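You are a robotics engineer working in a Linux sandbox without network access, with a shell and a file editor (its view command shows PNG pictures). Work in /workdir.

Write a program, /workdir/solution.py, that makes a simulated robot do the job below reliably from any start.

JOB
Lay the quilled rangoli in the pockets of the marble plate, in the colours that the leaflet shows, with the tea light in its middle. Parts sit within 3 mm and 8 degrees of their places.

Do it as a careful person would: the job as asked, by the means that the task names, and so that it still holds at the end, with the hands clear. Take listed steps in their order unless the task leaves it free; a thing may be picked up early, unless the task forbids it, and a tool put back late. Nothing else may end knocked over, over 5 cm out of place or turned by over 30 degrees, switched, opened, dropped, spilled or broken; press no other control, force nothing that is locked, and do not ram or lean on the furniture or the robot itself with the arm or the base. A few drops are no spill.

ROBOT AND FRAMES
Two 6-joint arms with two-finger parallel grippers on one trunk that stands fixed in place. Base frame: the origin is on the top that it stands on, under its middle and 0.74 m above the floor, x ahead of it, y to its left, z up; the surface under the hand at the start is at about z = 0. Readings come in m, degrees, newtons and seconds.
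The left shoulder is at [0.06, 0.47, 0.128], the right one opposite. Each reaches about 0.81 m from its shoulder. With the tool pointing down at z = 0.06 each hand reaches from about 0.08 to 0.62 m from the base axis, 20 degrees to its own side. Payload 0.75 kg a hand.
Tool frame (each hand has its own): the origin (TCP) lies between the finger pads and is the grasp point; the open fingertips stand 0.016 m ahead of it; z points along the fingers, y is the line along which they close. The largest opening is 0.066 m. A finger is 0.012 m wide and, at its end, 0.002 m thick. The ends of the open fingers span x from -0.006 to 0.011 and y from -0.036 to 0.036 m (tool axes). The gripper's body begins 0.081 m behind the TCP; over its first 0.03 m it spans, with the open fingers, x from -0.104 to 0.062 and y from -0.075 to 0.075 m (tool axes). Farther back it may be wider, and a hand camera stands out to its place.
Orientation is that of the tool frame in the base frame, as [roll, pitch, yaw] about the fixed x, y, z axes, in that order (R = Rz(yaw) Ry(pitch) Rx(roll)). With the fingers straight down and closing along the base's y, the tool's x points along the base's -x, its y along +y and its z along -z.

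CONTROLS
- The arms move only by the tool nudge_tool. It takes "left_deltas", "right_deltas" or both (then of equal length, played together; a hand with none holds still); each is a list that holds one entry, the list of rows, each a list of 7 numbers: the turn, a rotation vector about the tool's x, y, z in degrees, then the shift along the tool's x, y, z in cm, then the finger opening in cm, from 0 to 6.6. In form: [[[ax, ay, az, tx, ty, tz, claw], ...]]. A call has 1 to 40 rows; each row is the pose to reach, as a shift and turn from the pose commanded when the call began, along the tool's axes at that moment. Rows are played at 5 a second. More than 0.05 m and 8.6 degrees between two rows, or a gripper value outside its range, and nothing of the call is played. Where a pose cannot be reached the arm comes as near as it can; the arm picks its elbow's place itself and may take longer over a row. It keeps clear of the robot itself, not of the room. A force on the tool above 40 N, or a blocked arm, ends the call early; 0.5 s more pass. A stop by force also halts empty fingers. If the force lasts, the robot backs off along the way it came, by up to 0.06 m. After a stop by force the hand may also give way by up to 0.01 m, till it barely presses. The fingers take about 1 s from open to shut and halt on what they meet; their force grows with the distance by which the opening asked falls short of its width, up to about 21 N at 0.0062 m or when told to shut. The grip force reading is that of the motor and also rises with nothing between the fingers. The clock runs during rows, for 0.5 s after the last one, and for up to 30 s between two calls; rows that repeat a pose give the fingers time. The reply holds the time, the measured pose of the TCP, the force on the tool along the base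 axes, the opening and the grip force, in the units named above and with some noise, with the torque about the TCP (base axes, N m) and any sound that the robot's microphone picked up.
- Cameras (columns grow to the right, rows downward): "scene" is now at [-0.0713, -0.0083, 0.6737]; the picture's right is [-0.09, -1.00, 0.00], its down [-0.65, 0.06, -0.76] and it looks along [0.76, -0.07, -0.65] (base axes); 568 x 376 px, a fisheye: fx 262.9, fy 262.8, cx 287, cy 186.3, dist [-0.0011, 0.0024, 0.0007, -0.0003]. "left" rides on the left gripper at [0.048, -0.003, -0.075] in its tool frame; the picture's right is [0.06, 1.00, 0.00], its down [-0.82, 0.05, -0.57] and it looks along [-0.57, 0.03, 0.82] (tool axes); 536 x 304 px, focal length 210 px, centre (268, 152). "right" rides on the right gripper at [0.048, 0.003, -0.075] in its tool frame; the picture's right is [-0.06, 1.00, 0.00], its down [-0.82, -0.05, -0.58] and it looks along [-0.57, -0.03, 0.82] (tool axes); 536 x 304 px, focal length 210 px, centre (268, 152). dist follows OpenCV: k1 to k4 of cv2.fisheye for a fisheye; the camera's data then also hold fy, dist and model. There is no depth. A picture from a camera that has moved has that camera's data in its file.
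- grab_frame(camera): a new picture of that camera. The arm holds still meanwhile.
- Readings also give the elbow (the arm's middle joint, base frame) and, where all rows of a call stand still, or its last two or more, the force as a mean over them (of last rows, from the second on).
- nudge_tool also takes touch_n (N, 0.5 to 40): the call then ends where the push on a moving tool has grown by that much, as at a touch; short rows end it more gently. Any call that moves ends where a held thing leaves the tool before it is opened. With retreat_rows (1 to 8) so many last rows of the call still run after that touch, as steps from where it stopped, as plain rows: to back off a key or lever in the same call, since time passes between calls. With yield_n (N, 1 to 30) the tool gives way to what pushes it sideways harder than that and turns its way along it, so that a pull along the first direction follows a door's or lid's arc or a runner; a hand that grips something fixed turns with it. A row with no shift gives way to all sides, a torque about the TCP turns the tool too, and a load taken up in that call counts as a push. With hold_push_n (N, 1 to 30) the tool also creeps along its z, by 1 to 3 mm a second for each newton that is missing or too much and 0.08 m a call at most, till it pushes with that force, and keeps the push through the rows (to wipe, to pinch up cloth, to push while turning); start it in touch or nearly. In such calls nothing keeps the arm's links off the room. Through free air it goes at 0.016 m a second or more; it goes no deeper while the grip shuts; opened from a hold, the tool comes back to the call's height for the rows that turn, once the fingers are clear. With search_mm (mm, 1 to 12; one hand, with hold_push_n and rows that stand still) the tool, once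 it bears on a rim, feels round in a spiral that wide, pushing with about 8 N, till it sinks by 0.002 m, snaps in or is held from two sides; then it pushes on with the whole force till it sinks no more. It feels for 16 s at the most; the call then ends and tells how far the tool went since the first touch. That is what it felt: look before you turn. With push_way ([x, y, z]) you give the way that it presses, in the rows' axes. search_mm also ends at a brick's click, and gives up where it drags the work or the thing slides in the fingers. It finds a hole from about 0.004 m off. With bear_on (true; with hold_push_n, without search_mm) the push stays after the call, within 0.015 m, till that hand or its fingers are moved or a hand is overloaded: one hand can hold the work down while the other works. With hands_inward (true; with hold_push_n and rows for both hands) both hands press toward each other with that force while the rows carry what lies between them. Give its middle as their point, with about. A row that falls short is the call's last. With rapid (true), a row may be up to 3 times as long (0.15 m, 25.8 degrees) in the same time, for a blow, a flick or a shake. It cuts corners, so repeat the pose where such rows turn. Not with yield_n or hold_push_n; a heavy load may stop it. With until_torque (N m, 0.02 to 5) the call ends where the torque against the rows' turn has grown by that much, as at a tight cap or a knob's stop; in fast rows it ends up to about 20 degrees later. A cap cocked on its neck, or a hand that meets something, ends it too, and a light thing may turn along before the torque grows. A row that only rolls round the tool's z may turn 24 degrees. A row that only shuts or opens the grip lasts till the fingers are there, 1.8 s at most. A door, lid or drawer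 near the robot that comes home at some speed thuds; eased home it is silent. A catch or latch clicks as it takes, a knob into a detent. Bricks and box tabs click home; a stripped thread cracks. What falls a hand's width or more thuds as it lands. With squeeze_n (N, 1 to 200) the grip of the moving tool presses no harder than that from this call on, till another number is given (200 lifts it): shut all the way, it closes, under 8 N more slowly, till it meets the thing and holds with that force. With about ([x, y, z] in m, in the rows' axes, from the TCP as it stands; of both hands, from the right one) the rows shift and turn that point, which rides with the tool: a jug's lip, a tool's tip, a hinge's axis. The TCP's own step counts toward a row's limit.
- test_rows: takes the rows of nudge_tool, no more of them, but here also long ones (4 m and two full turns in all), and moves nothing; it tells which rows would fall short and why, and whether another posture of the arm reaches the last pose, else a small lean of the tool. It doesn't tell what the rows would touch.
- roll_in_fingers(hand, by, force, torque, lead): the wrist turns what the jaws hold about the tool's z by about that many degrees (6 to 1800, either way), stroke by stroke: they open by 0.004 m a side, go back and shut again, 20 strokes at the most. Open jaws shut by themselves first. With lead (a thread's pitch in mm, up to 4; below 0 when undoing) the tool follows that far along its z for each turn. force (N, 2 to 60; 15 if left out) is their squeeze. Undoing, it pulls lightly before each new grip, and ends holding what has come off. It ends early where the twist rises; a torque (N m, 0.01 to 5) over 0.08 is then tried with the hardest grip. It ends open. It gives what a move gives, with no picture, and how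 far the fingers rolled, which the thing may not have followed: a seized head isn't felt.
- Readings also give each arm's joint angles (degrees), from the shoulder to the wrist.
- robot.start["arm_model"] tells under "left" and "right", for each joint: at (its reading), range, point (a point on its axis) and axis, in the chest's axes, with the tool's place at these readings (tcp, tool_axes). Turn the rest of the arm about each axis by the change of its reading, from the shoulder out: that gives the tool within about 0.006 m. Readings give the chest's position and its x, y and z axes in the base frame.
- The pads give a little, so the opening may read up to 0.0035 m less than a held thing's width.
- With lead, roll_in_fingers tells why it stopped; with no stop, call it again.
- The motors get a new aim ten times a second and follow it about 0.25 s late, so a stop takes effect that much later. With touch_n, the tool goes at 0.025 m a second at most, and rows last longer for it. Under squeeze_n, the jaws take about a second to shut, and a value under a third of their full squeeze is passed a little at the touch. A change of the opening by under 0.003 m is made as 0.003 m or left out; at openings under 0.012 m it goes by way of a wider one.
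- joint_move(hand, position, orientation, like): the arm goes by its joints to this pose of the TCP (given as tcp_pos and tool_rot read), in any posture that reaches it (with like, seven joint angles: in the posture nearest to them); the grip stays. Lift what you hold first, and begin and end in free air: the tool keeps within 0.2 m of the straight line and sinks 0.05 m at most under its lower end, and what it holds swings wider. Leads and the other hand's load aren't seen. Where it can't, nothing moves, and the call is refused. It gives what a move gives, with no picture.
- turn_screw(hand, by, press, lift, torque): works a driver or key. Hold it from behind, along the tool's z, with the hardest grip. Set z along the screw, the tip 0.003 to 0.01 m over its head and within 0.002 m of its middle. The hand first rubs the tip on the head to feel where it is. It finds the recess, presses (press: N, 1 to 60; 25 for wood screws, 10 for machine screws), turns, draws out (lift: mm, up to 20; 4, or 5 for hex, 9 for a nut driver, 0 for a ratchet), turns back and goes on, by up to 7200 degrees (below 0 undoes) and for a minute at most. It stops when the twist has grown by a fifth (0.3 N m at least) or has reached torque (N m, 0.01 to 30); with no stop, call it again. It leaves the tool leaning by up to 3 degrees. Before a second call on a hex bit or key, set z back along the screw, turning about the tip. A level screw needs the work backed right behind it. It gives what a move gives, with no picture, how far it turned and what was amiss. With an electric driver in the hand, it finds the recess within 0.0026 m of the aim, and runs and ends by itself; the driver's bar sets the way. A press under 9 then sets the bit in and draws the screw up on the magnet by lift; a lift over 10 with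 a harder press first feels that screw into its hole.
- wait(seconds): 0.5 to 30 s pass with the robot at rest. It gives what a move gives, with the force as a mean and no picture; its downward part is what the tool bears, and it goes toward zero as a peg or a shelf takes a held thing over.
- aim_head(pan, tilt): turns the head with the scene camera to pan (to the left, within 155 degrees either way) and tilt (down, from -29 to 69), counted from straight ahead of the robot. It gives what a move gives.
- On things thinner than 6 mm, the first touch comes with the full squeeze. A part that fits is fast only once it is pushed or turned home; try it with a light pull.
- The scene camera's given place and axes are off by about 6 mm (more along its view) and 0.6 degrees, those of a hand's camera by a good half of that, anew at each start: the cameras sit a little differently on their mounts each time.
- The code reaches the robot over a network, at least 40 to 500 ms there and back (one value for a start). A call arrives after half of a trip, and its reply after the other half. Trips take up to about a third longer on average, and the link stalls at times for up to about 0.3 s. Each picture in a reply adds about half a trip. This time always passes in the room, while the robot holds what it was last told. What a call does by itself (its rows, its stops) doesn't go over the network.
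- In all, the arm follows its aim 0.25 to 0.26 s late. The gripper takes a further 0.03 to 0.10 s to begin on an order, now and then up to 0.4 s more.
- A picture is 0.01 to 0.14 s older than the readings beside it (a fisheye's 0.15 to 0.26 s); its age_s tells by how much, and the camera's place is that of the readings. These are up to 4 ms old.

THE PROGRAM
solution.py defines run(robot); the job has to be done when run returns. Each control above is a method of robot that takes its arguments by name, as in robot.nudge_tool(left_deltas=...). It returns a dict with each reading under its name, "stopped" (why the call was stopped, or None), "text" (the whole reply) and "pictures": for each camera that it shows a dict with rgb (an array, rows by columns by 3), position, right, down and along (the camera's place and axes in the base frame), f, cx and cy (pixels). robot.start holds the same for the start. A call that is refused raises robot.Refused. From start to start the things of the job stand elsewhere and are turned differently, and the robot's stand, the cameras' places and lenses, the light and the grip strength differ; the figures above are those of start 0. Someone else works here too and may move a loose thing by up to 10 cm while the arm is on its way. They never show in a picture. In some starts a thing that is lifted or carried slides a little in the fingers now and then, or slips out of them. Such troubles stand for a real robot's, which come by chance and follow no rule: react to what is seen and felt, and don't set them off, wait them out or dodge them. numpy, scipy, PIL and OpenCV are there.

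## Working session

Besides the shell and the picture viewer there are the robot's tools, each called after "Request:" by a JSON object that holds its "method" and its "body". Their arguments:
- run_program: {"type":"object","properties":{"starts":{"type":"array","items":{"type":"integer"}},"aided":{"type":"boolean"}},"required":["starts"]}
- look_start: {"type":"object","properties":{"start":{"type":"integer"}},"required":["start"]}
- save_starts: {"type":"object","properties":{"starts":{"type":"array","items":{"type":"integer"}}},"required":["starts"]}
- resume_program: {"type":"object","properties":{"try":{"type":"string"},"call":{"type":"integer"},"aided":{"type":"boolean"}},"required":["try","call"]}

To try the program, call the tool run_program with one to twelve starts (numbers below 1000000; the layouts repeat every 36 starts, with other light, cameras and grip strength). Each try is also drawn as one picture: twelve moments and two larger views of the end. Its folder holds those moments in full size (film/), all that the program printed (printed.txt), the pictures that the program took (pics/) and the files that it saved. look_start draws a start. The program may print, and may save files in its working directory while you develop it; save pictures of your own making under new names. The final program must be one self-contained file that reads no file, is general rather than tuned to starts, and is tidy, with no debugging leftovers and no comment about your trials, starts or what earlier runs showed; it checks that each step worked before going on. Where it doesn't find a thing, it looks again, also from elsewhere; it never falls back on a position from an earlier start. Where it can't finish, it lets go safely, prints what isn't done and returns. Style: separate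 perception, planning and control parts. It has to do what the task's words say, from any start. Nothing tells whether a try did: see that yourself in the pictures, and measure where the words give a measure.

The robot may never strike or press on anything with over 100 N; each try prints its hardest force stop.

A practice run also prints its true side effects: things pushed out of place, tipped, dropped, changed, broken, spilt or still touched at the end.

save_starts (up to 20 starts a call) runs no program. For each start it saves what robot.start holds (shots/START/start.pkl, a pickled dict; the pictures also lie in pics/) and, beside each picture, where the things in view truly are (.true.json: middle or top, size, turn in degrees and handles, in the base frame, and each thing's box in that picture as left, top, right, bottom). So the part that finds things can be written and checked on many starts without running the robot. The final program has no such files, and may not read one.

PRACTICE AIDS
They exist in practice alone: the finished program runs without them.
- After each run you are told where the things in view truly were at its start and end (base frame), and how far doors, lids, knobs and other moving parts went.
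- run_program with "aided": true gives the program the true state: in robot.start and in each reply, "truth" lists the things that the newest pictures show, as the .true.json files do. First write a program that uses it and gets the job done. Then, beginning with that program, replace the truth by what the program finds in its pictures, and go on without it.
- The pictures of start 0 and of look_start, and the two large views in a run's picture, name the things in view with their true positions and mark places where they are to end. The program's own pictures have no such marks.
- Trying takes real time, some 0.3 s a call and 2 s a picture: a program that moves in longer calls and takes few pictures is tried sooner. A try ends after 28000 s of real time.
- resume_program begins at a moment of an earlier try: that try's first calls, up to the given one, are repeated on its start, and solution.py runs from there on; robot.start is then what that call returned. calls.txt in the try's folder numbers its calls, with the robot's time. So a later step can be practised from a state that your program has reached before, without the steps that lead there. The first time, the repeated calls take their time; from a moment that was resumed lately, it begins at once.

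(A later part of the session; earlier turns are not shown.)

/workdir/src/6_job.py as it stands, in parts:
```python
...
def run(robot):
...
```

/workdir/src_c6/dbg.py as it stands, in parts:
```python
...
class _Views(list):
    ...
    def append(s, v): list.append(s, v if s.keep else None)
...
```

Request:
{"method": "run_program", "body": {"starts": [46,49,51,53,54,55]}}

```text
start 46: the program ran to its end; ended at 1131 s after 579 calls; force stops 0; side effects: none; picture: runs/024_start46/film.png
truly, at the start (base frame, m): marble rangoli plate middle [0.281, 0.0, 0.007], turned -175.0 degrees; large quilled petal middle [0.359, 0.386, 0.012], turned -136.0 degrees; large quilled leaf middle [0.348, 0.454, 0.008], turned -1.0 degrees; large quilled coil middle [0.31, 0.377, 0.012], turned 176.0 degrees; large quilled petal middle [0.274, 0.209, 0.012], turned -93.0 degrees; large quilled leaf middle [0.446, 0.285, 0.012], turned -93.0 degrees; large quilled coil middle [0.282, 0.449, 0.008], turned 88.0 degrees; large quilled petal middle [0.275, 0.306, 0.012], turned 138.0 degrees; large quilled leaf middle [0.446, 0.361, 0.012], turned 83.0 degrees; large quilled coil middle [0.395, 0.257, 0.012], turned -152.0 degrees; large quilled petal middle [0.331, -0.219, 0.012], turned 101.0 degrees; large quilled leaf middle [0.274, -0.295, 0.012], turned -80.0 degrees; large quilled coil middle [0.331, -0.371, 0.012], turned -90.0 degrees; large quilled petal middle [0.274, -0.219, 0.012], turned 95.0 degrees; large quilled leaf middle [0.331, -0.295, 0.012], turned -88.0 degrees; large quilled coil middle [0.274, -0.371, 0.012], turned -96.0 degrees
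truly, at the end (base frame, m): marble rangoli plate middle [0.281, 0.0, 0.007], turned -175.0 degrees; large quilled petal middle [0.228, 0.024, 0.017], turned 156.0 degrees; large quilled leaf middle [0.37, 0.009, 0.017], turned 6.0 degrees; large quilled coil middle [0.363, 0.059, 0.017], turned -144.0 degrees; large quilled petal middle [0.276, 0.058, 0.017], turned 95.0 degrees; large quilled leaf middle [0.229, 0.073, 0.017], turned -54.0 degrees; large quilled coil middle [0.272, 0.1, 0.017], turned 28.0 degrees; large quilled petal middle [0.329, 0.034, 0.017], turned 35.0 degrees; large quilled leaf middle [0.318, 0.083, 0.017], turned 65.0 degrees; large quilled coil middle [0.189, 0.043, 0.017], turned -172.0 degrees; large quilled petal middle [0.233, -0.033, 0.017], turned -145.0 degrees; large quilled leaf middle [0.243, -0.082, 0.017], turned -114.0 degrees; large quilled coil middle [0.372, -0.042, 0.017], turned -119.0 degrees; large quilled petal middle [0.286, -0.059, 0.017], turned -85.0 degrees; large quilled leaf middle [0.192, -0.009, 0.017], turned -175.0 degrees; large quilled coil middle [0.291, -0.101, 0.017], turned -57.0 degrees
The rangoli is laid.
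cpu 79 calls 579 views 113 MB 228

start 49: the program ran to its end; ended at 1174 s after 703 calls; force stops 0; side effects: none; picture: runs/024_start49/film.png
truly, at the start (base frame, m): marble rangoli plate middle [0.329, 0.046, 0.007], turned -83.0 degrees; large quilled petal middle [0.357, 0.327, 0.012], turned 95.0 degrees; large quilled leaf middle [0.311, 0.428, 0.012], turned 24.0 degrees; large quilled coil middle [0.294, 0.477, 0.008], turned 8.0 degrees; large quilled petal middle [0.274, 0.259, 0.012], turned -93.0 degrees; large quilled leaf middle [0.446, 0.335, 0.012], turned -93.0 degrees; large quilled coil middle [0.389, 0.411, 0.012], turned -103.0 degrees; large quilled petal middle [0.264, 0.346, 0.012], turned 117.0 degrees; large quilled leaf middle [0.446, 0.411, 0.012], turned 83.0 degrees; large quilled coil middle [0.331, 0.259, 0.012], turned -92.0 degrees; large quilled petal middle [0.331, -0.169, 0.012], turned 101.0 degrees; large quilled leaf middle [0.274, -0.245, 0.012], turned -80.0 degrees; large quilled coil middle [0.331, -0.321, 0.012], turned -90.0 degrees; large quilled petal middle [0.274, -0.169, 0.012], turned 95.0 degrees; large quilled leaf middle [0.331, -0.245, 0.012], turned -88.0 degrees; large quilled coil middle [0.274, -0.321, 0.012], turned -96.0 degrees
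truly, at the end (base frame, m): marble rangoli plate middle [0.329, 0.046, 0.007], turned -83.0 degrees; large quilled petal middle [0.294, 0.092, 0.017], turned 127.0 degrees; large quilled leaf middle [0.411, 0.01, 0.017], turned -23.0 degrees; large quilled coil middle [0.269, 0.127, 0.017], turned -46.0 degrees; large quilled petal middle [0.352, 0.1, 0.017], turned 67.0 degrees; large quilled leaf middle [0.319, 0.136, 0.017], turned -82.0 degrees; large quilled coil middle [0.369, 0.139, 0.017], turned 171.0 degrees; large quilled petal middle [0.387, 0.053, 0.017], turned 6.0 degrees; large quilled leaf middle [0.246, 0.081, 0.017], turned 155.0 degrees; large quilled coil middle [0.429, 0.057, 0.017], turned -79.0 degrees; large quilled petal middle [0.364, -0.002, 0.017], turned -54.0 degrees; large quilled leaf middle [0.401, 0.1, 0.017], turned 35.0 degrees; large quilled coil middle [0.228, 0.034, 0.017], turned -88.0 degrees; large quilled petal middle [0.305, -0.008, 0.017], turned -114.0 degrees; large quilled leaf middle [0.256, -0.009, 0.017], turned -144.0 degrees; large quilled coil middle [0.288, -0.048, 0.017], turned -62.0 degrees
The rangoli is laid.
cpu 87 calls 703 views 130 MB 243

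start 51: the program ran to its end; ended at 1136 s after 576 calls; force stops 0; side effects: none; picture: runs/024_start51/film.png
truly, at the start (base frame, m): marble rangoli plate middle [0.347, -0.054, 0.007], turned -178.0 degrees; large quilled petal middle [0.249, 0.307, 0.012], turned -67.0 degrees; large quilled leaf middle [0.328, 0.323, 0.012], turned 34.0 degrees; large quilled coil middle [0.395, 0.245, 0.012], turned -161.0 degrees; large quilled petal middle [0.274, 0.159, 0.012], turned -93.0 degrees; large quilled leaf middle [0.446, 0.235, 0.012], turned -93.0 degrees; large quilled coil middle [0.393, 0.199, 0.012], turned 136.0 degrees; large quilled petal middle [0.363, 0.404, 0.008], turned -11.0 degrees; large quilled leaf middle [0.446, 0.311, 0.012], turned 83.0 degrees; large quilled coil middle [0.234, 0.403, 0.008], turned -72.0 degrees; large quilled petal middle [0.331, -0.269, 0.012], turned 101.0 degrees; large quilled leaf middle [0.274, -0.345, 0.012], turned -80.0 degrees; large quilled coil middle [0.331, -0.421, 0.012], turned -90.0 degrees; large quilled petal middle [0.274, -0.269, 0.012], turned 95.0 degrees; large quilled leaf middle [0.331, -0.345, 0.012], turned -88.0 degrees; large quilled coil middle [0.274, -0.421, 0.012], turned -96.0 degrees
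truly, at the end (base frame, m): marble rangoli plate middle [0.347, -0.054, 0.007], turned -178.0 degrees; large quilled petal middle [0.348, -0.112, 0.017], turned -89.0 degrees; large quilled leaf middle [0.298, 0.022, 0.017], turned -57.0 degrees; large quilled coil middle [0.258, -0.008, 0.017], turned 175.0 degrees; large quilled petal middle [0.345, 0.004, 0.017], turned 92.0 degrees; large quilled leaf middle [0.256, -0.057, 0.017], turned 2.0 degrees; large quilled coil middle [0.343, 0.047, 0.017], turned 103.0 degrees; large quilled petal middle [0.295, -0.026, 0.017], turned 152.0 degrees; large quilled leaf middle [0.388, 0.026, 0.017], turned 62.0 degrees; large quilled coil middle [0.432, 0.0, 0.017], turned 144.0 degrees; large quilled petal middle [0.297, -0.086, 0.017], turned -147.0 degrees; large quilled leaf middle [0.305, -0.133, 0.017], turned -118.0 degrees; large quilled coil middle [0.436, -0.102, 0.017], turned 38.0 degrees; large quilled petal middle [0.396, -0.023, 0.017], turned 32.0 degrees; large quilled leaf middle [0.394, -0.131, 0.017], turned -58.0 degrees; large quilled coil middle [0.351, -0.155, 0.017], turned -30.0 degrees
The rangoli is laid.
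cpu 75 calls 576 views 112 MB 226

start 53: the program ran to its end; ended at 1200 s after 642 calls; force stops 0; side effects: none; picture: runs/024_start53/film.png
truly, at the start (base frame, m): marble rangoli plate middle [0.319, 0.099, 0.007], turned -89.0 degrees; large quilled petal middle [0.221, 0.49, 0.012], turned 7.0 degrees; large quilled leaf middle [0.338, 0.364, 0.012], turned 114.0 degrees; large quilled coil middle [0.339, 0.309, 0.012], turned 84.0 degrees; large quilled petal middle [0.224, 0.309, 0.012], turned -93.0 degrees; large quilled leaf middle [0.396, 0.385, 0.012], turned -93.0 degrees; large quilled coil middle [0.335, 0.563, 0.008], turned 74.0 degrees; large quilled petal middle [0.256, 0.379, 0.012], turned 178.0 degrees; large quilled leaf middle [0.396, 0.461, 0.012], turned 83.0 degrees; large quilled coil middle [0.192, 0.574, 0.008], turned -51.0 degrees; large quilled petal middle [0.281, -0.119, 0.012], turned 101.0 degrees; large quilled leaf middle [0.224, -0.195, 0.012], turned -80.0 degrees; large quilled coil middle [0.281, -0.271, 0.012], turned -90.0 degrees; large quilled petal middle [0.224, -0.119, 0.012], turned 95.0 degrees; large quilled leaf middle [0.281, -0.195, 0.012], turned -88.0 degrees; large quilled coil middle [0.224, -0.271, 0.012], turned -96.0 degrees
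truly, at the end (base frame, m): marble rangoli plate middle [0.319, 0.099, 0.007], turned -89.0 degrees; large quilled petal middle [0.291, 0.048, 0.017], turned -118.0 degrees; large quilled leaf middle [0.318, 0.188, 0.017], turned 91.0 degrees; large quilled coil middle [0.268, 0.185, 0.017], turned 54.0 degrees; large quilled petal middle [0.349, 0.15, 0.017], turned 62.0 degrees; large quilled leaf middle [0.241, 0.144, 0.017], turned -29.0 degrees; large quilled coil middle [0.369, 0.188, 0.017], turned -49.0 degrees; large quilled petal middle [0.378, 0.1, 0.017], turned 3.0 degrees; large quilled leaf middle [0.396, 0.145, 0.017], turned -148.0 degrees; large quilled coil middle [0.42, 0.1, 0.017], turned 97.0 degrees; large quilled petal middle [0.261, 0.098, 0.017], turned -179.0 degrees; large quilled leaf middle [0.32, 0.008, 0.017], turned -89.0 degrees; large quilled coil middle [0.371, 0.012, 0.017], turned -24.0 degrees; large quilled petal middle [0.289, 0.15, 0.017], turned 121.0 degrees; large quilled leaf middle [0.242, 0.054, 0.017], turned -150.0 degrees; large quilled coil middle [0.27, 0.01, 0.017], turned -96.0 degrees
The rangoli is laid.
cpu 97 calls 642 views 126 MB 240

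start 54: the program ran to its end; ended at 1039 s after 599 calls; force stops 0; side effects: none; picture: runs/024_start54/film.png
truly, at the start (base frame, m): marble rangoli plate middle [0.323, -0.05, 0.007], turned -96.0 degrees; large quilled petal middle [0.275, 0.341, 0.012], turned 26.0 degrees; large quilled leaf middle [0.255, 0.293, 0.012], turned -5.0 degrees; large quilled coil middle [0.24, 0.408, 0.008], turned 152.0 degrees; large quilled petal middle [0.224, 0.159, 0.012], turned -93.0 degrees; large quilled leaf middle [0.396, 0.235, 0.012], turned -93.0 degrees; large quilled coil middle [0.206, 0.331, 0.012], turned -175.0 degrees; large quilled petal middle [0.298, 0.2, 0.012], turned -86.0 degrees; large quilled leaf middle [0.396, 0.311, 0.012], turned 83.0 degrees; large quilled coil middle [0.166, 0.26, 0.008], turned -10.0 degrees; large quilled petal middle [0.281, -0.269, 0.012], turned 101.0 degrees; large quilled leaf middle [0.224, -0.345, 0.012], turned -80.0 degrees; large quilled coil middle [0.281, -0.421, 0.012], turned -90.0 degrees; large quilled petal middle [0.224, -0.269, 0.012], turned 95.0 degrees; large quilled leaf middle [0.281, -0.345, 0.012], turned -88.0 degrees; large quilled coil middle [0.224, -0.421, 0.012], turned -96.0 degrees
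truly, at the end (base frame, m): marble rangoli plate middle [0.323, -0.05, 0.007], turned -96.0 degrees; large quilled petal middle [0.382, -0.056, 0.017], turned -5.0 degrees; large quilled leaf middle [0.333, 0.039, 0.017], turned -96.0 degrees; large quilled coil middle [0.424, -0.061, 0.017], turned -29.0 degrees; large quilled petal middle [0.357, -0.002, 0.017], turned 56.0 degrees; large quilled leaf middle [0.25, 0.002, 0.017], turned -34.0 degrees; large quilled coil middle [0.382, 0.032, 0.017], turned 113.0 degrees; large quilled petal middle [0.299, 0.004, 0.017], turned 114.0 degrees; large quilled leaf middle [0.397, -0.103, 0.017], turned -36.0 degrees; large quilled coil middle [0.282, 0.042, 0.017], turned -76.0 degrees; large quilled petal middle [0.265, -0.045, 0.017], turned 174.0 degrees; large quilled leaf middle [0.405, -0.013, 0.017], turned 26.0 degrees; large quilled coil middle [0.223, -0.039, 0.017], turned -70.0 degrees; large quilled petal middle [0.289, -0.098, 0.017], turned -127.0 degrees; large quilled leaf middle [0.241, -0.087, 0.017], turned -156.0 degrees; large quilled coil middle [0.265, -0.133, 0.017], turned -72.0 degrees
The rangoli is laid.
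cpu 83 calls 599 views 116 MB 224

start 55: the program ran to its end; ended at 1118 s after 583 calls; force stops 0; side effects: none; picture: runs/024_start55/film.png
truly, at the start (base frame, m): marble rangoli plate middle [0.347, 0.037, 0.007], turned -91.0 degrees; large quilled petal middle [0.279, 0.516, 0.008], turned 158.0 degrees; large quilled leaf middle [0.274, 0.411, 0.012], turned 90.0 degrees; large quilled coil middle [0.26, 0.331, 0.012], turned 139.0 degrees; large quilled petal middle [0.274, 0.259, 0.012], turned -93.0 degrees; large quilled leaf middle [0.446, 0.335, 0.012], turned -93.0 degrees; large quilled coil middle [0.218, 0.492, 0.008], turned -109.0 degrees; large quilled petal middle [0.357, 0.432, 0.012], turned -81.0 degrees; large quilled leaf middle [0.446, 0.411, 0.012], turned 83.0 degrees; large quilled coil middle [0.383, 0.358, 0.012], turned 67.0 degrees; large quilled petal middle [0.331, -0.169, 0.012], turned 101.0 degrees; large quilled leaf middle [0.274, -0.245, 0.012], turned -80.0 degrees; large quilled coil middle [0.331, -0.321, 0.012], turned -90.0 degrees; large quilled petal middle [0.274, -0.169, 0.012], turned 95.0 degrees; large quilled leaf middle [0.331, -0.245, 0.012], turned -88.0 degrees; large quilled coil middle [0.274, -0.321, 0.012], turned -96.0 degrees
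truly, at the end (base frame, m): marble rangoli plate middle [0.347, 0.037, 0.007], turned -91.0 degrees; large quilled petal middle [0.319, 0.088, 0.017], turned 120.0 degrees; large quilled leaf middle [0.348, 0.127, 0.017], turned 90.0 degrees; large quilled coil middle [0.298, 0.125, 0.017], turned 108.0 degrees; large quilled petal middle [0.376, 0.088, 0.017], turned 59.0 degrees; large quilled leaf middle [0.425, -0.009, 0.017], turned -30.0 degrees; large quilled coil middle [0.246, 0.038, 0.017], turned -135.0 degrees; large quilled petal middle [0.406, 0.037, 0.017], turned -1.0 degrees; large quilled leaf middle [0.27, 0.083, 0.017], turned 149.0 degrees; large quilled coil middle [0.449, 0.036, 0.017], turned 72.0 degrees; large quilled petal middle [0.288, 0.037, 0.017], turned 179.0 degrees; large quilled leaf middle [0.268, -0.007, 0.017], turned -152.0 degrees; large quilled coil middle [0.396, -0.051, 0.017], turned -25.0 degrees; large quilled petal middle [0.317, -0.014, 0.017], turned -121.0 degrees; large quilled leaf middle [0.346, -0.053, 0.017], turned -91.0 degrees; large quilled coil middle [0.296, -0.049, 0.017], turned -67.0 degrees
The rangoli is laid.
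cpu 79 calls 583 views 118 MB 231
```

```bash
cd /workdir && cat > anom.py <<'E'
import sys,re,subprocess
t=subprocess.run(['python3','summ.py',sys.argv[1]],capture_output=True,text=True).stdout
for blk in t.split('## ')[1:]:
    name,rest=blk.split('\n',1); E=rest.strip().split(' | ')
    out=[E[0].strip()]
    for e in E[1:]:
        tilt=[float(x) for x in re.findall(r' t(\d+\.\d)',e)]
        odd=re.search(r'REJ|PUTB|INTERR|STOP|STUDY|look|insp|held|unseen|plate|REVIEW|sight|\*|top|Trace',e) or (tilt and max(tilt)>2.4) or re.search(r'face0\.[0-4]',e)
        if odd: out.append(re.sub(r'(0\.\d\d)\d+',r'\1',e))
    print(name[5:],f'n{len(E)-1} relays {rest.count("RELAY")}:',' | '.join(out))
E
python3 anom.py 024
```

```text
024_start46 n22 relays 0: ov0.85 calib 0.48 ov0.85 | v26 hol>0r c1 g55 held(-0.3,0.1,-5.3,0,0,-0) p3o1 t0.4 | v42 ora>4l c1 g25 face0.47 held(-6.3,0.7,-1.6,3,17,-0) PUTBACK | v49 ora>6r c0 g25 face0.36 face0.33 p4o4o4o4o3o3 face0.49 held(-0.2,-0.1,-0.3,-0,0,-9) p3o-0 t0.3 | v54 ora>5r c1 g25 held(-0.5,0.1,-0.1,-0,-0,-6) p1 t0.2 | v106 tea>19r c0 g37 p2o-1 t0.9 REVIEW min 0.8 nan 2 argmin 5
024_start49 n28 relays 0: ov0.85 calib 1.51 ov0.85 | v53 gre>8l c0 g18 p1o0 t7.6 REJECTED g18 | v57 gre>8l c0 g18 p2o1 t6.0 REJECTED g18 | v65 gre>9l c0 g18 p1 t12.1 REJECTED g18 | v77 gre>11r c0 g18 p0 t6.7 REJECTED g18 | v89 gre>7r c13 L27 g18 held(-0.2,-0.1,2.5,0,0,0) p2o3o3o2o2 t2.9 | v123 tea>19r c2 L-8 g37 p4o1 t2.1 REVIEW min 0.7 nan 2 argmin 18
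024_start51 n22 relays 0: ov0.85 calib 0.77 ov0.85 | v36 pin>3l c11 L-27 insp(0.73,1.00) g25 face0.33 face0.29 p4o4o4o3o3o3 face0.37 face0.35 p3o3o3o3o3o3 t0.1 | v41 pin>1r c1 L-8 g25 held(-0.4,0.1,-0.1,-0,0,-7) p-0 t0.4 | v105 tea>19r c0 g37 p2o0 t1.6 REVIEW min 0.7 nan 1 argmin 18
024_start53 n27 relays 2: ov0.85 calib 0.67 ov0.85 | v36 pin>3r c3 L-8* STUDY pink petal 0.33 [ 227.93 -109.62 3.35] 2.48 95.34 | v39 pin>2l c3 L-15 g26 held(-1.7,-0.2,0.1,-0,0,-0) p2o1 t0.3 | v70 gre>7l c1 g18 p2o2 t5.8 REJECTED g18 | v82 gre>10r c1 L-8 g18 p0 t3.1 | v99 blu>15r c0 g22 face0.54 held(-0.2,-0.2,0.0,0,0,4) p2o0 face0.38 t4.3 | v103 blu>13l c2 L8 insp(0.74,1.00) g22 p4o-0 t1.5 | v111 yel>18r c2 L-8 g22 p0 face0.49 t2.7 | v115 yel>17r c5 L-15 g22 held(0.8,-0.5,0.0,0,-0,-6) p1 face0.43 t3.7 | v119 tea>19r c5 L-21 g37 p4o0 t0.3 REVIEW min 0.8 nan 1 argmin 6
024_start54 n24 relays 0: ov0.84 calib 0.88 ov0.85 | v40 pin>3r c1 g26 p1 t5.0 REJECTED g26 | v89 blu>13l c8 L21 insp(0.71,1.00) g22 p1 t0.7 | v93 blu>15r c0 g22 face0.51 face0.50 p0 face0.41 t0.9 | v101 yel>18r c0 g22 p0 face0.47 t3.8 | v105 yel>17r c0 g22 p3o-0 face0.45 t2.7 | v109 tea>19r c0 g37 p3o1 t1.1 REVIEW min 0.6 nan 1 argmin 16
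024_start55 n24 relays 3: ov0.84 calib 0.61 ov0.84 | v111 tea>19r c2 L-8 g37 p1o-0 t0.8 REVIEW min 0.7 nan 2 argmin 12
```

Request:
{"method": "run_program", "body": {"starts": [56,58,60,61,62,63,64,65,67,70]}}

```text
start 56: the program ran to its end; ended at 2186 s after 1107 calls; force stops 0; side effects: none; picture: runs/025_start56/film.png
truly, at the start (base frame, m): marble rangoli plate middle [0.319, -0.013, 0.007], turned -91.0 degrees; large quilled petal middle [0.311, 0.469, 0.008], turned 61.0 degrees; large quilled leaf middle [0.345, 0.393, 0.012], turned 168.0 degrees; large quilled coil middle [0.333, 0.222, 0.012], turned -85.0 degrees; large quilled petal middle [0.274, 0.209, 0.012], turned -93.0 degrees; large quilled leaf middle [0.446, 0.285, 0.012], turned -93.0 degrees; large quilled coil middle [0.394, 0.225, 0.012], turned 150.0 degrees; large quilled petal middle [0.3, 0.3, 0.012], turned -19.0 degrees; large quilled leaf middle [0.446, 0.361, 0.012], turned 83.0 degrees; large quilled coil middle [0.38, 0.318, 0.012], turned 118.0 degrees; large quilled petal middle [0.331, -0.219, 0.012], turned 101.0 degrees; large quilled leaf middle [0.274, -0.295, 0.012], turned -80.0 degrees; large quilled coil middle [0.331, -0.371, 0.012], turned -90.0 degrees; large quilled petal middle [0.274, -0.219, 0.012], turned 95.0 degrees; large quilled leaf middle [0.331, -0.295, 0.012], turned -88.0 degrees; large quilled coil middle [0.274, -0.371, 0.012], turned -96.0 degrees
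truly, at the end (base frame, m): marble rangoli plate middle [0.321, -0.016, 0.007], turned -91.0 degrees; large quilled petal middle [0.292, 0.036, 0.017], turned 119.0 degrees; large quilled leaf middle [0.322, 0.074, 0.017], turned 88.0 degrees; large quilled coil middle [0.422, -0.017, 0.017], turned -83.0 degrees; large quilled petal middle [0.351, 0.035, 0.017], turned 60.0 degrees; large quilled leaf middle [0.4, 0.029, 0.017], turned 30.0 degrees; large quilled coil middle [0.373, 0.071, 0.017], turned 84.0 degrees; large quilled petal middle [0.38, -0.017, 0.017], turned -1.0 degrees; large quilled leaf middle [0.243, 0.03, 0.017], turned 150.0 degrees; large quilled coil middle [0.272, 0.072, 0.017], turned 90.0 degrees; large quilled petal middle [0.261, -0.015, 0.017], turned 179.0 degrees; large quilled leaf middle [0.397, -0.062, 0.017], turned 149.0 degrees; large quilled coil middle [0.37, -0.103, 0.017], turned -25.0 degrees; large quilled petal middle [0.291, -0.065, 0.017], turned -121.0 degrees; large quilled leaf middle [0.32, -0.105, 0.017], turned -90.0 degrees; large quilled coil middle [0.269, -0.102, 0.017], turned -69.0 degrees
The rangoli is laid.
cpu 158 calls 1107 views 172 MB 289

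start 58: the program ran to its end; ended at 990 s after 575 calls; force stops 0; side effects: none; picture: runs/025_start58/film.png
truly, at the start (base frame, m): marble rangoli plate middle [0.369, 0.036, 0.007], turned 5.0 degrees; large quilled petal middle [0.327, 0.379, 0.012], turned 12.0 degrees; large quilled leaf middle [0.238, 0.524, 0.008], turned -148.0 degrees; large quilled coil middle [0.389, 0.346, 0.012], turned -69.0 degrees; large quilled petal middle [0.274, 0.259, 0.012], turned -93.0 degrees; large quilled leaf middle [0.446, 0.335, 0.012], turned -93.0 degrees; large quilled coil middle [0.316, 0.428, 0.012], turned -93.0 degrees; large quilled petal middle [0.382, 0.28, 0.012], turned 98.0 degrees; large quilled leaf middle [0.446, 0.411, 0.012], turned 83.0 degrees; large quilled coil middle [0.257, 0.342, 0.012], turned 109.0 degrees; large quilled petal middle [0.331, -0.169, 0.012], turned 101.0 degrees; large quilled leaf middle [0.274, -0.245, 0.012], turned -80.0 degrees; large quilled coil middle [0.331, -0.321, 0.012], turned -90.0 degrees; large quilled petal middle [0.274, -0.169, 0.012], turned 95.0 degrees; large quilled leaf middle [0.331, -0.245, 0.012], turned -88.0 degrees; large quilled coil middle [0.274, -0.321, 0.012], turned -96.0 degrees
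truly, at the end (base frame, m): marble rangoli plate middle [0.369, 0.036, 0.007], turned 5.0 degrees; large quilled petal middle [0.418, 0.07, 0.017], turned 36.0 degrees; large quilled leaf middle [0.459, 0.045, 0.017], turned 5.0 degrees; large quilled coil middle [0.277, 0.078, 0.017], turned -90.0 degrees; large quilled petal middle [0.422, 0.012, 0.017], turned -25.0 degrees; large quilled leaf middle [0.317, 0.11, 0.017], turned -54.0 degrees; large quilled coil middle [0.36, 0.137, 0.017], turned -153.0 degrees; large quilled petal middle [0.316, 0.061, 0.017], turned 156.0 degrees; large quilled leaf middle [0.407, 0.118, 0.017], turned -115.0 degrees; large quilled coil middle [0.452, 0.095, 0.017], turned 19.0 degrees; large quilled petal middle [0.321, 0.003, 0.017], turned -145.0 degrees; large quilled leaf middle [0.331, -0.045, 0.017], turned -115.0 degrees; large quilled coil middle [0.46, -0.007, 0.017], turned 61.0 degrees; large quilled petal middle [0.374, -0.023, 0.017], turned -85.0 degrees; large quilled leaf middle [0.28, 0.029, 0.017], turned -175.0 degrees; large quilled coil middle [0.377, -0.065, 0.017], turned -56.0 degrees
The rangoli is laid.
cpu 109 calls 575 views 126 MB 241

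start 60: the program ran to its end; ended at 2703 s after 1451 calls; force stops 0; side effects: none; picture: runs/025_start60/film.png
truly, at the start (base frame, m): marble rangoli plate middle [0.299, -0.057, 0.007], turned -172.0 degrees; large quilled petal middle [0.338, 0.252, 0.012], turned -115.0 degrees; large quilled leaf middle [0.324, 0.341, 0.012], turned -142.0 degrees; large quilled coil middle [0.338, 0.192, 0.012], turned 70.0 degrees; large quilled petal middle [0.274, 0.159, 0.012], turned -93.0 degrees; large quilled leaf middle [0.446, 0.235, 0.012], turned -93.0 degrees; large quilled coil middle [0.323, 0.414, 0.008], turned -152.0 degrees; large quilled petal middle [0.214, 0.42, 0.008], turned 38.0 degrees; large quilled leaf middle [0.446, 0.311, 0.012], turned 83.0 degrees; large quilled coil middle [0.394, 0.227, 0.012], turned -82.0 degrees; large quilled petal middle [0.331, -0.269, 0.012], turned 101.0 degrees; large quilled leaf middle [0.274, -0.345, 0.012], turned -80.0 degrees; large quilled coil middle [0.331, -0.421, 0.012], turned -90.0 degrees; large quilled petal middle [0.274, -0.269, 0.012], turned 95.0 degrees; large quilled leaf middle [0.331, -0.345, 0.012], turned -88.0 degrees; large quilled coil middle [0.274, -0.421, 0.012], turned -96.0 degrees
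truly, at the end (base frame, m): marble rangoli plate middle [0.299, -0.057, 0.007], turned -172.0 degrees; large quilled petal middle [0.245, -0.036, 0.017], turned 159.0 degrees; large quilled leaf middle [0.21, -0.07, 0.017], turned -171.0 degrees; large quilled coil middle [0.205, -0.018, 0.017], turned 53.0 degrees; large quilled petal middle [0.291, 0.0, 0.017], turned 97.0 degrees; large quilled leaf middle [0.244, 0.014, 0.017], turned -51.0 degrees; large quilled coil middle [0.285, 0.043, 0.017], turned 151.0 degrees; large quilled petal middle [0.345, -0.02, 0.017], turned 38.0 degrees; large quilled leaf middle [0.332, 0.027, 0.017], turned 68.0 degrees; large quilled coil middle [0.378, 0.006, 0.017], turned -169.0 degrees; large quilled petal middle [0.253, -0.093, 0.017], turned -142.0 degrees; large quilled leaf middle [0.266, -0.141, 0.017], turned -112.0 degrees; large quilled coil middle [0.392, -0.095, 0.017], turned -87.0 degrees; large quilled petal middle [0.307, -0.115, 0.017], turned -82.0 degrees; large quilled leaf middle [0.354, -0.128, 0.017], turned -52.0 degrees; large quilled coil middle [0.313, -0.156, 0.017], turned -26.0 degrees
Not laid: yellow coil
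cpu 205 calls 1451 views 340 MB 446

start 61: the program ran to its end; ended at 920 s after 530 calls; force stops 0; side effects: none; picture: runs/025_start61/film.png
truly, at the start (base frame, m): marble rangoli plate middle [0.294, 0.044, 0.007], turned -92.0 degrees; large quilled petal middle [0.306, 0.366, 0.012], turned -28.0 degrees; large quilled leaf middle [0.333, 0.51, 0.008], turned -18.0 degrees; large quilled coil middle [0.339, 0.259, 0.012], turned 84.0 degrees; large quilled petal middle [0.224, 0.259, 0.012], turned -93.0 degrees; large quilled leaf middle [0.396, 0.335, 0.012], turned -93.0 degrees; large quilled coil middle [0.241, 0.438, 0.012], turned 45.0 degrees; large quilled petal middle [0.286, 0.27, 0.012], turned -39.0 degrees; large quilled leaf middle [0.396, 0.411, 0.012], turned 83.0 degrees; large quilled coil middle [0.246, 0.387, 0.012], turned -102.0 degrees; large quilled petal middle [0.281, -0.169, 0.012], turned 101.0 degrees; large quilled leaf middle [0.224, -0.245, 0.012], turned -80.0 degrees; large quilled coil middle [0.281, -0.321, 0.012], turned -90.0 degrees; large quilled petal middle [0.224, -0.169, 0.012], turned 95.0 degrees; large quilled leaf middle [0.281, -0.245, 0.012], turned -88.0 degrees; large quilled coil middle [0.224, -0.321, 0.012], turned -96.0 degrees
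truly, at the end (base frame, m): marble rangoli plate middle [0.294, 0.044, 0.007], turned -92.0 degrees; large quilled petal middle [0.263, -0.005, 0.017], turned -121.0 degrees; large quilled leaf middle [0.296, 0.134, 0.017], turned -91.0 degrees; large quilled coil middle [0.246, 0.133, 0.017], turned 51.0 degrees; large quilled petal middle [0.325, 0.095, 0.017], turned 59.0 degrees; large quilled leaf middle [0.217, 0.092, 0.017], turned -31.0 degrees; large quilled coil middle [0.346, 0.131, 0.017], turned -52.0 degrees; large quilled petal middle [0.353, 0.042, 0.017], turned -1.0 degrees; large quilled leaf middle [0.373, 0.087, 0.017], turned 28.0 degrees; large quilled coil middle [0.395, 0.041, 0.017], turned 130.0 degrees; large quilled petal middle [0.321, -0.008, 0.017], turned -62.0 degrees; large quilled leaf middle [0.371, -0.002, 0.017], turned -32.0 degrees; large quilled coil middle [0.192, 0.048, 0.017], turned -98.0 degrees; large quilled petal middle [0.266, 0.095, 0.017], turned 119.0 degrees; large quilled leaf middle [0.291, -0.045, 0.017], turned -92.0 degrees; large quilled coil middle [0.24, -0.042, 0.017], turned -69.0 degrees
The rangoli is laid.
cpu 90 calls 530 views 108 MB 221

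start 62: the program ran to its end; ended at 1061 s after 600 calls; force stops 0; side effects: none; picture: runs/025_start62/film.png
truly, at the start (base frame, m): marble rangoli plate middle [0.359, -0.054, 0.007], turned -90.0 degrees; large quilled petal middle [0.346, 0.171, 0.012], turned 102.0 degrees; large quilled leaf middle [0.322, 0.299, 0.012], turned -26.0 degrees; large quilled coil middle [0.321, 0.231, 0.012], turned 48.0 degrees; large quilled petal middle [0.274, 0.159, 0.012], turned -93.0 degrees; large quilled leaf middle [0.446, 0.235, 0.012], turned -93.0 degrees; large quilled coil middle [0.268, 0.278, 0.012], turned -102.0 degrees; large quilled petal middle [0.391, 0.255, 0.012], turned 51.0 degrees; large quilled leaf middle [0.446, 0.311, 0.012], turned 83.0 degrees; large quilled coil middle [0.293, 0.42, 0.008], turned -128.0 degrees; large quilled petal middle [0.331, -0.269, 0.012], turned 101.0 degrees; large quilled leaf middle [0.274, -0.345, 0.012], turned -80.0 degrees; large quilled coil middle [0.331, -0.421, 0.012], turned -90.0 degrees; large quilled petal middle [0.274, -0.269, 0.012], turned 95.0 degrees; large quilled leaf middle [0.331, -0.345, 0.012], turned -88.0 degrees; large quilled coil middle [0.274, -0.421, 0.012], turned -96.0 degrees
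truly, at the end (base frame, m): marble rangoli plate middle [0.359, -0.054, 0.007], turned -90.0 degrees; large quilled petal middle [0.329, -0.003, 0.017], turned 120.0 degrees; large quilled leaf middle [0.281, -0.01, 0.017], turned -28.0 degrees; large quilled coil middle [0.309, 0.034, 0.017], turned 18.0 degrees; large quilled petal middle [0.388, -0.003, 0.017], turned 60.0 degrees; large quilled leaf middle [0.359, 0.036, 0.017], turned -90.0 degrees; large quilled coil middle [0.409, 0.034, 0.017], turned -167.0 degrees; large quilled petal middle [0.418, -0.054, 0.017], turned 0.0 degrees; large quilled leaf middle [0.437, -0.009, 0.017], turned 30.0 degrees; large quilled coil middle [0.461, -0.054, 0.017], turned 24.0 degrees; large quilled petal middle [0.3, -0.055, 0.017], turned -180.0 degrees; large quilled leaf middle [0.282, -0.1, 0.017], turned -150.0 degrees; large quilled coil middle [0.41, -0.14, 0.017], turned 5.0 degrees; large quilled petal middle [0.33, -0.105, 0.017], turned -120.0 degrees; large quilled leaf middle [0.36, -0.144, 0.017], turned -89.0 degrees; large quilled coil middle [0.309, -0.142, 0.017], turned -37.0 degrees
The rangoli is laid.
cpu 102 calls 600 views 119 MB 231

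start 63: the program ran to its end; ended at 1025 s after 595 calls; force stops 0; side effects: none; picture: runs/025_start63/film.png
truly, at the start (base frame, m): marble rangoli plate middle [0.317, -0.016, 0.007], turned -88.0 degrees; large quilled petal middle [0.251, 0.456, 0.008], turned -131.0 degrees; large quilled leaf middle [0.304, 0.359, 0.012], turned 131.0 degrees; large quilled coil middle [0.317, 0.219, 0.012], turned -84.0 degrees; large quilled petal middle [0.274, 0.209, 0.012], turned -93.0 degrees; large quilled leaf middle [0.446, 0.285, 0.012], turned -93.0 degrees; large quilled coil middle [0.32, 0.46, 0.008], turned 152.0 degrees; large quilled petal middle [0.37, 0.379, 0.012], turned 158.0 degrees; large quilled leaf middle [0.446, 0.361, 0.012], turned 83.0 degrees; large quilled coil middle [0.378, 0.258, 0.012], turned 67.0 degrees; large quilled petal middle [0.331, -0.219, 0.012], turned 101.0 degrees; large quilled leaf middle [0.274, -0.295, 0.012], turned -80.0 degrees; large quilled coil middle [0.331, -0.371, 0.012], turned -90.0 degrees; large quilled petal middle [0.274, -0.219, 0.012], turned 95.0 degrees; large quilled leaf middle [0.331, -0.295, 0.012], turned -88.0 degrees; large quilled coil middle [0.274, -0.371, 0.012], turned -96.0 degrees
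truly, at the end (base frame, m): marble rangoli plate middle [0.318, -0.016, 0.007], turned -88.0 degrees; large quilled petal middle [0.377, -0.014, 0.017], turned 2.0 degrees; large quilled leaf middle [0.314, 0.074, 0.017], turned 93.0 degrees; large quilled coil middle [0.263, 0.07, 0.017], turned -111.0 degrees; large quilled petal middle [0.344, 0.036, 0.017], turned 62.0 degrees; large quilled leaf middle [0.393, 0.032, 0.017], turned 33.0 degrees; large quilled coil middle [0.364, 0.073, 0.017], turned 60.0 degrees; large quilled petal middle [0.286, 0.033, 0.017], turned 123.0 degrees; large quilled leaf middle [0.237, 0.026, 0.017], turned 152.0 degrees; large quilled coil middle [0.418, -0.012, 0.017], turned 76.0 degrees; large quilled petal middle [0.349, -0.066, 0.017], turned -58.0 degrees; large quilled leaf middle [0.241, -0.064, 0.017], turned -146.0 degrees; large quilled coil middle [0.217, -0.02, 0.017], turned -93.0 degrees; large quilled petal middle [0.29, -0.067, 0.017], turned -118.0 degrees; large quilled leaf middle [0.321, -0.106, 0.017], turned -88.0 degrees; large quilled coil middle [0.271, -0.105, 0.017], turned -64.0 degrees
The rangoli is laid.
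cpu 99 calls 595 views 121 MB 235

start 64: the program ran to its end; ended at 1011 s after 598 calls; force stops 0; side effects: none; picture: runs/025_start64/film.png
truly, at the start (base frame, m): marble rangoli plate middle [0.269, -0.004, 0.007], turned -90.0 degrees; large quilled petal middle [0.257, 0.464, 0.008], turned 117.0 degrees; large quilled leaf middle [0.167, 0.311, 0.008], turned -93.0 degrees; large quilled coil middle [0.286, 0.228, 0.012], turned 167.0 degrees; large quilled petal middle [0.224, 0.209, 0.012], turned -93.0 degrees; large quilled leaf middle [0.396, 0.285, 0.012], turned -93.0 degrees; large quilled coil middle [0.313, 0.296, 0.012], turned 18.0 degrees; large quilled petal middle [0.342, 0.464, 0.008], turned 106.0 degrees; large quilled leaf middle [0.396, 0.361, 0.012], turned 83.0 degrees; large quilled coil middle [0.336, 0.255, 0.012], turned 156.0 degrees; large quilled petal middle [0.281, -0.219, 0.012], turned 101.0 degrees; large quilled leaf middle [0.224, -0.295, 0.012], turned -80.0 degrees; large quilled coil middle [0.281, -0.371, 0.012], turned -90.0 degrees; large quilled petal middle [0.224, -0.219, 0.012], turned 95.0 degrees; large quilled leaf middle [0.281, -0.295, 0.012], turned -88.0 degrees; large quilled coil middle [0.224, -0.371, 0.012], turned -96.0 degrees
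truly, at the end (base frame, m): marble rangoli plate middle [0.269, -0.004, 0.007], turned -90.0 degrees; large quilled petal middle [0.239, -0.054, 0.017], turned -119.0 degrees; large quilled leaf middle [0.346, 0.042, 0.017], turned -149.0 degrees; large quilled coil middle [0.217, 0.083, 0.017], turned 167.0 degrees; large quilled petal middle [0.297, 0.047, 0.017], turned 61.0 degrees; large quilled leaf middle [0.19, 0.041, 0.017], turned -30.0 degrees; large quilled coil middle [0.319, 0.084, 0.017], turned -47.0 degrees; large quilled petal middle [0.24, 0.046, 0.017], turned 120.0 degrees; large quilled leaf middle [0.268, 0.087, 0.017], turned 91.0 degrees; large quilled coil middle [0.369, -0.003, 0.017], turned 162.0 degrees; large quilled petal middle [0.211, -0.004, 0.017], turned -180.0 degrees; large quilled leaf middle [0.191, -0.05, 0.017], turned -150.0 degrees; large quilled coil middle [0.167, -0.004, 0.017], turned -94.0 degrees; large quilled petal middle [0.327, -0.003, 0.017], turned 0.0 degrees; large quilled leaf middle [0.27, -0.094, 0.017], turned -90.0 degrees; large quilled coil middle [0.219, -0.092, 0.017], turned -66.0 degrees
The rangoli is laid.
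cpu 100 calls 598 views 119 MB 228

start 65: the program ran to its end; ended at 1344 s after 770 calls; force stops 0; side effects: none; picture: runs/025_start65/film.png
truly, at the start (base frame, m): marble rangoli plate middle [0.344, -0.099, 0.007], turned -93.0 degrees; large quilled petal middle [0.331, 0.185, 0.012], turned -81.0 degrees; large quilled leaf middle [0.288, 0.235, 0.012], turned -172.0 degrees; large quilled coil middle [0.382, 0.209, 0.012], turned 27.0 degrees; large quilled petal middle [0.274, 0.109, 0.012], turned -93.0 degrees; large quilled leaf middle [0.446, 0.185, 0.012], turned -93.0 degrees; large quilled coil middle [0.383, 0.167, 0.012], turned 74.0 degrees; large quilled petal middle [0.299, 0.351, 0.008], turned -4.0 degrees; large quilled leaf middle [0.446, 0.261, 0.012], turned 83.0 degrees; large quilled coil middle [0.246, 0.169, 0.012], turned -103.0 degrees; large quilled petal middle [0.331, -0.319, 0.012], turned 101.0 degrees; large quilled leaf middle [0.274, -0.395, 0.012], turned -80.0 degrees; large quilled coil middle [0.331, -0.471, 0.012], turned -90.0 degrees; large quilled petal middle [0.274, -0.319, 0.012], turned 95.0 degrees; large quilled leaf middle [0.331, -0.395, 0.012], turned -88.0 degrees; large quilled coil middle [0.274, -0.471, 0.012], turned -96.0 degrees
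truly, at the end (base frame, m): marble rangoli plate middle [0.344, -0.099, 0.007], turned -93.0 degrees; large quilled petal middle [0.402, -0.102, 0.017], turned -2.0 degrees; large quilled leaf middle [0.348, -0.009, 0.017], turned 88.0 degrees; large quilled coil middle [0.297, -0.009, 0.017], turned -5.0 degrees; large quilled petal middle [0.285, -0.096, 0.017], turned 177.0 degrees; large quilled leaf middle [0.423, -0.058, 0.017], turned -153.0 degrees; large quilled coil middle [0.398, -0.014, 0.017], turned -9.0 degrees; large quilled petal middle [0.317, -0.047, 0.017], turned 118.0 degrees; large quilled leaf middle [0.268, -0.05, 0.017], turned 147.0 degrees; large quilled coil middle [0.445, -0.103, 0.017], turned -92.0 degrees; large quilled petal middle [0.371, -0.151, 0.017], turned -63.0 degrees; large quilled leaf middle [0.264, -0.141, 0.017], turned -153.0 degrees; large quilled coil middle [0.243, -0.095, 0.017], turned -68.0 degrees; large quilled petal middle [0.313, -0.148, 0.017], turned -123.0 degrees; large quilled leaf middle [0.42, -0.147, 0.017], turned 149.0 degrees; large quilled coil middle [0.29, -0.184, 0.017], turned -40.0 degrees
The rangoli is laid.
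cpu 126 calls 770 views 151 MB 265

start 67: the program ran to its end; ended at 881 s after 522 calls; force stops 0; side effects: none; picture: runs/025_start67/film.png
truly, at the start (base frame, m): marble rangoli plate middle [0.333, -0.017, 0.007], turned -92.0 degrees; large quilled petal middle [0.331, 0.353, 0.012], turned 4.0 degrees; large quilled leaf middle [0.229, 0.449, 0.008], turned -36.0 degrees; large quilled coil middle [0.332, 0.249, 0.012], turned -140.0 degrees; large quilled petal middle [0.224, 0.209, 0.012], turned -93.0 degrees; large quilled leaf middle [0.396, 0.285, 0.012], turned -93.0 degrees; large quilled coil middle [0.295, 0.448, 0.008], turned -171.0 degrees; large quilled petal middle [0.334, 0.303, 0.012], turned 26.0 degrees; large quilled leaf middle [0.396, 0.361, 0.012], turned 83.0 degrees; large quilled coil middle [0.219, 0.342, 0.012], turned 102.0 degrees; large quilled petal middle [0.281, -0.219, 0.012], turned 101.0 degrees; large quilled leaf middle [0.224, -0.295, 0.012], turned -80.0 degrees; large quilled coil middle [0.281, -0.371, 0.012], turned -90.0 degrees; large quilled petal middle [0.224, -0.219, 0.012], turned 95.0 degrees; large quilled leaf middle [0.281, -0.295, 0.012], turned -88.0 degrees; large quilled coil middle [0.224, -0.371, 0.012], turned -96.0 degrees
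truly, at the end (base frame, m): marble rangoli plate middle [0.333, -0.017, 0.007], turned -92.0 degrees; large quilled petal middle [0.392, -0.019, 0.017], turned -2.0 degrees; large quilled leaf middle [0.413, 0.026, 0.017], turned -152.0 degrees; large quilled coil middle [0.286, 0.072, 0.017], turned -172.0 degrees; large quilled petal middle [0.364, 0.032, 0.017], turned 58.0 degrees; large quilled leaf middle [0.256, 0.032, 0.017], turned -32.0 degrees; large quilled coil middle [0.387, 0.069, 0.017], turned 92.0 degrees; large quilled petal middle [0.306, 0.035, 0.017], turned 118.0 degrees; large quilled leaf middle [0.336, 0.074, 0.017], turned 88.0 degrees; large quilled coil middle [0.434, -0.02, 0.017], turned -75.0 degrees; large quilled petal middle [0.36, -0.069, 0.017], turned -63.0 degrees; large quilled leaf middle [0.33, -0.107, 0.017], turned -93.0 degrees; large quilled coil middle [0.232, -0.013, 0.017], turned -96.0 degrees; large quilled petal middle [0.301, -0.067, 0.017], turned -122.0 degrees; large quilled leaf middle [0.254, -0.059, 0.017], turned -152.0 degrees; large quilled coil middle [0.279, -0.103, 0.017], turned -68.0 degrees
The rangoli is laid.
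cpu 93 calls 522 views 110 MB 218

start 70: the program ran to its end; ended at 1090 s after 545 calls; force stops 0; side effects: none; picture: runs/025_start70/film.png
truly, at the start (base frame, m): marble rangoli plate middle [0.309, 0.004, 0.007], turned -92.0 degrees; large quilled petal middle [0.281, 0.318, 0.012], turned 21.0 degrees; large quilled leaf middle [0.288, 0.379, 0.012], turned -67.0 degrees; large quilled coil middle [0.339, 0.209, 0.012], turned 84.0 degrees; large quilled petal middle [0.224, 0.209, 0.012], turned -93.0 degrees; large quilled leaf middle [0.396, 0.285, 0.012], turned -93.0 degrees; large quilled coil middle [0.168, 0.291, 0.008], turned -89.0 degrees; large quilled petal middle [0.222, 0.347, 0.012], turned 105.0 degrees; large quilled leaf middle [0.396, 0.361, 0.012], turned 83.0 degrees; large quilled coil middle [0.271, 0.248, 0.012], turned -6.0 degrees; large quilled petal middle [0.281, -0.219, 0.012], turned 101.0 degrees; large quilled leaf middle [0.224, -0.295, 0.012], turned -80.0 degrees; large quilled coil middle [0.281, -0.371, 0.012], turned -90.0 degrees; large quilled petal middle [0.224, -0.219, 0.012], turned 95.0 degrees; large quilled leaf middle [0.281, -0.295, 0.012], turned -88.0 degrees; large quilled coil middle [0.224, -0.371, 0.012], turned -96.0 degrees
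truly, at the end (base frame, m): marble rangoli plate middle [0.31, 0.004, 0.007], turned -92.0 degrees; large quilled petal middle [0.368, 0.002, 0.017], turned -2.0 degrees; large quilled leaf middle [0.233, 0.052, 0.017], turned -33.0 degrees; large quilled coil middle [0.41, 0.0, 0.017], turned 87.0 degrees; large quilled petal middle [0.341, 0.053, 0.017], turned 58.0 degrees; large quilled leaf middle [0.313, 0.094, 0.017], turned -91.0 degrees; large quilled coil middle [0.363, 0.089, 0.017], turned 174.0 degrees; large quilled petal middle [0.282, 0.055, 0.017], turned 118.0 degrees; large quilled leaf middle [0.389, 0.046, 0.017], turned 28.0 degrees; large quilled coil middle [0.262, 0.093, 0.017], turned -9.0 degrees; large quilled petal middle [0.337, -0.048, 0.017], turned -62.0 degrees; large quilled leaf middle [0.306, -0.087, 0.017], turned -93.0 degrees; large quilled coil middle [0.209, 0.007, 0.017], turned -97.0 degrees; large quilled petal middle [0.278, -0.046, 0.017], turned -123.0 degrees; large quilled leaf middle [0.23, -0.038, 0.017], turned -153.0 degrees; large quilled coil middle [0.255, -0.082, 0.017], turned -69.0 degrees
The rangoli is laid.
cpu 96 calls 545 views 114 MB 225
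```

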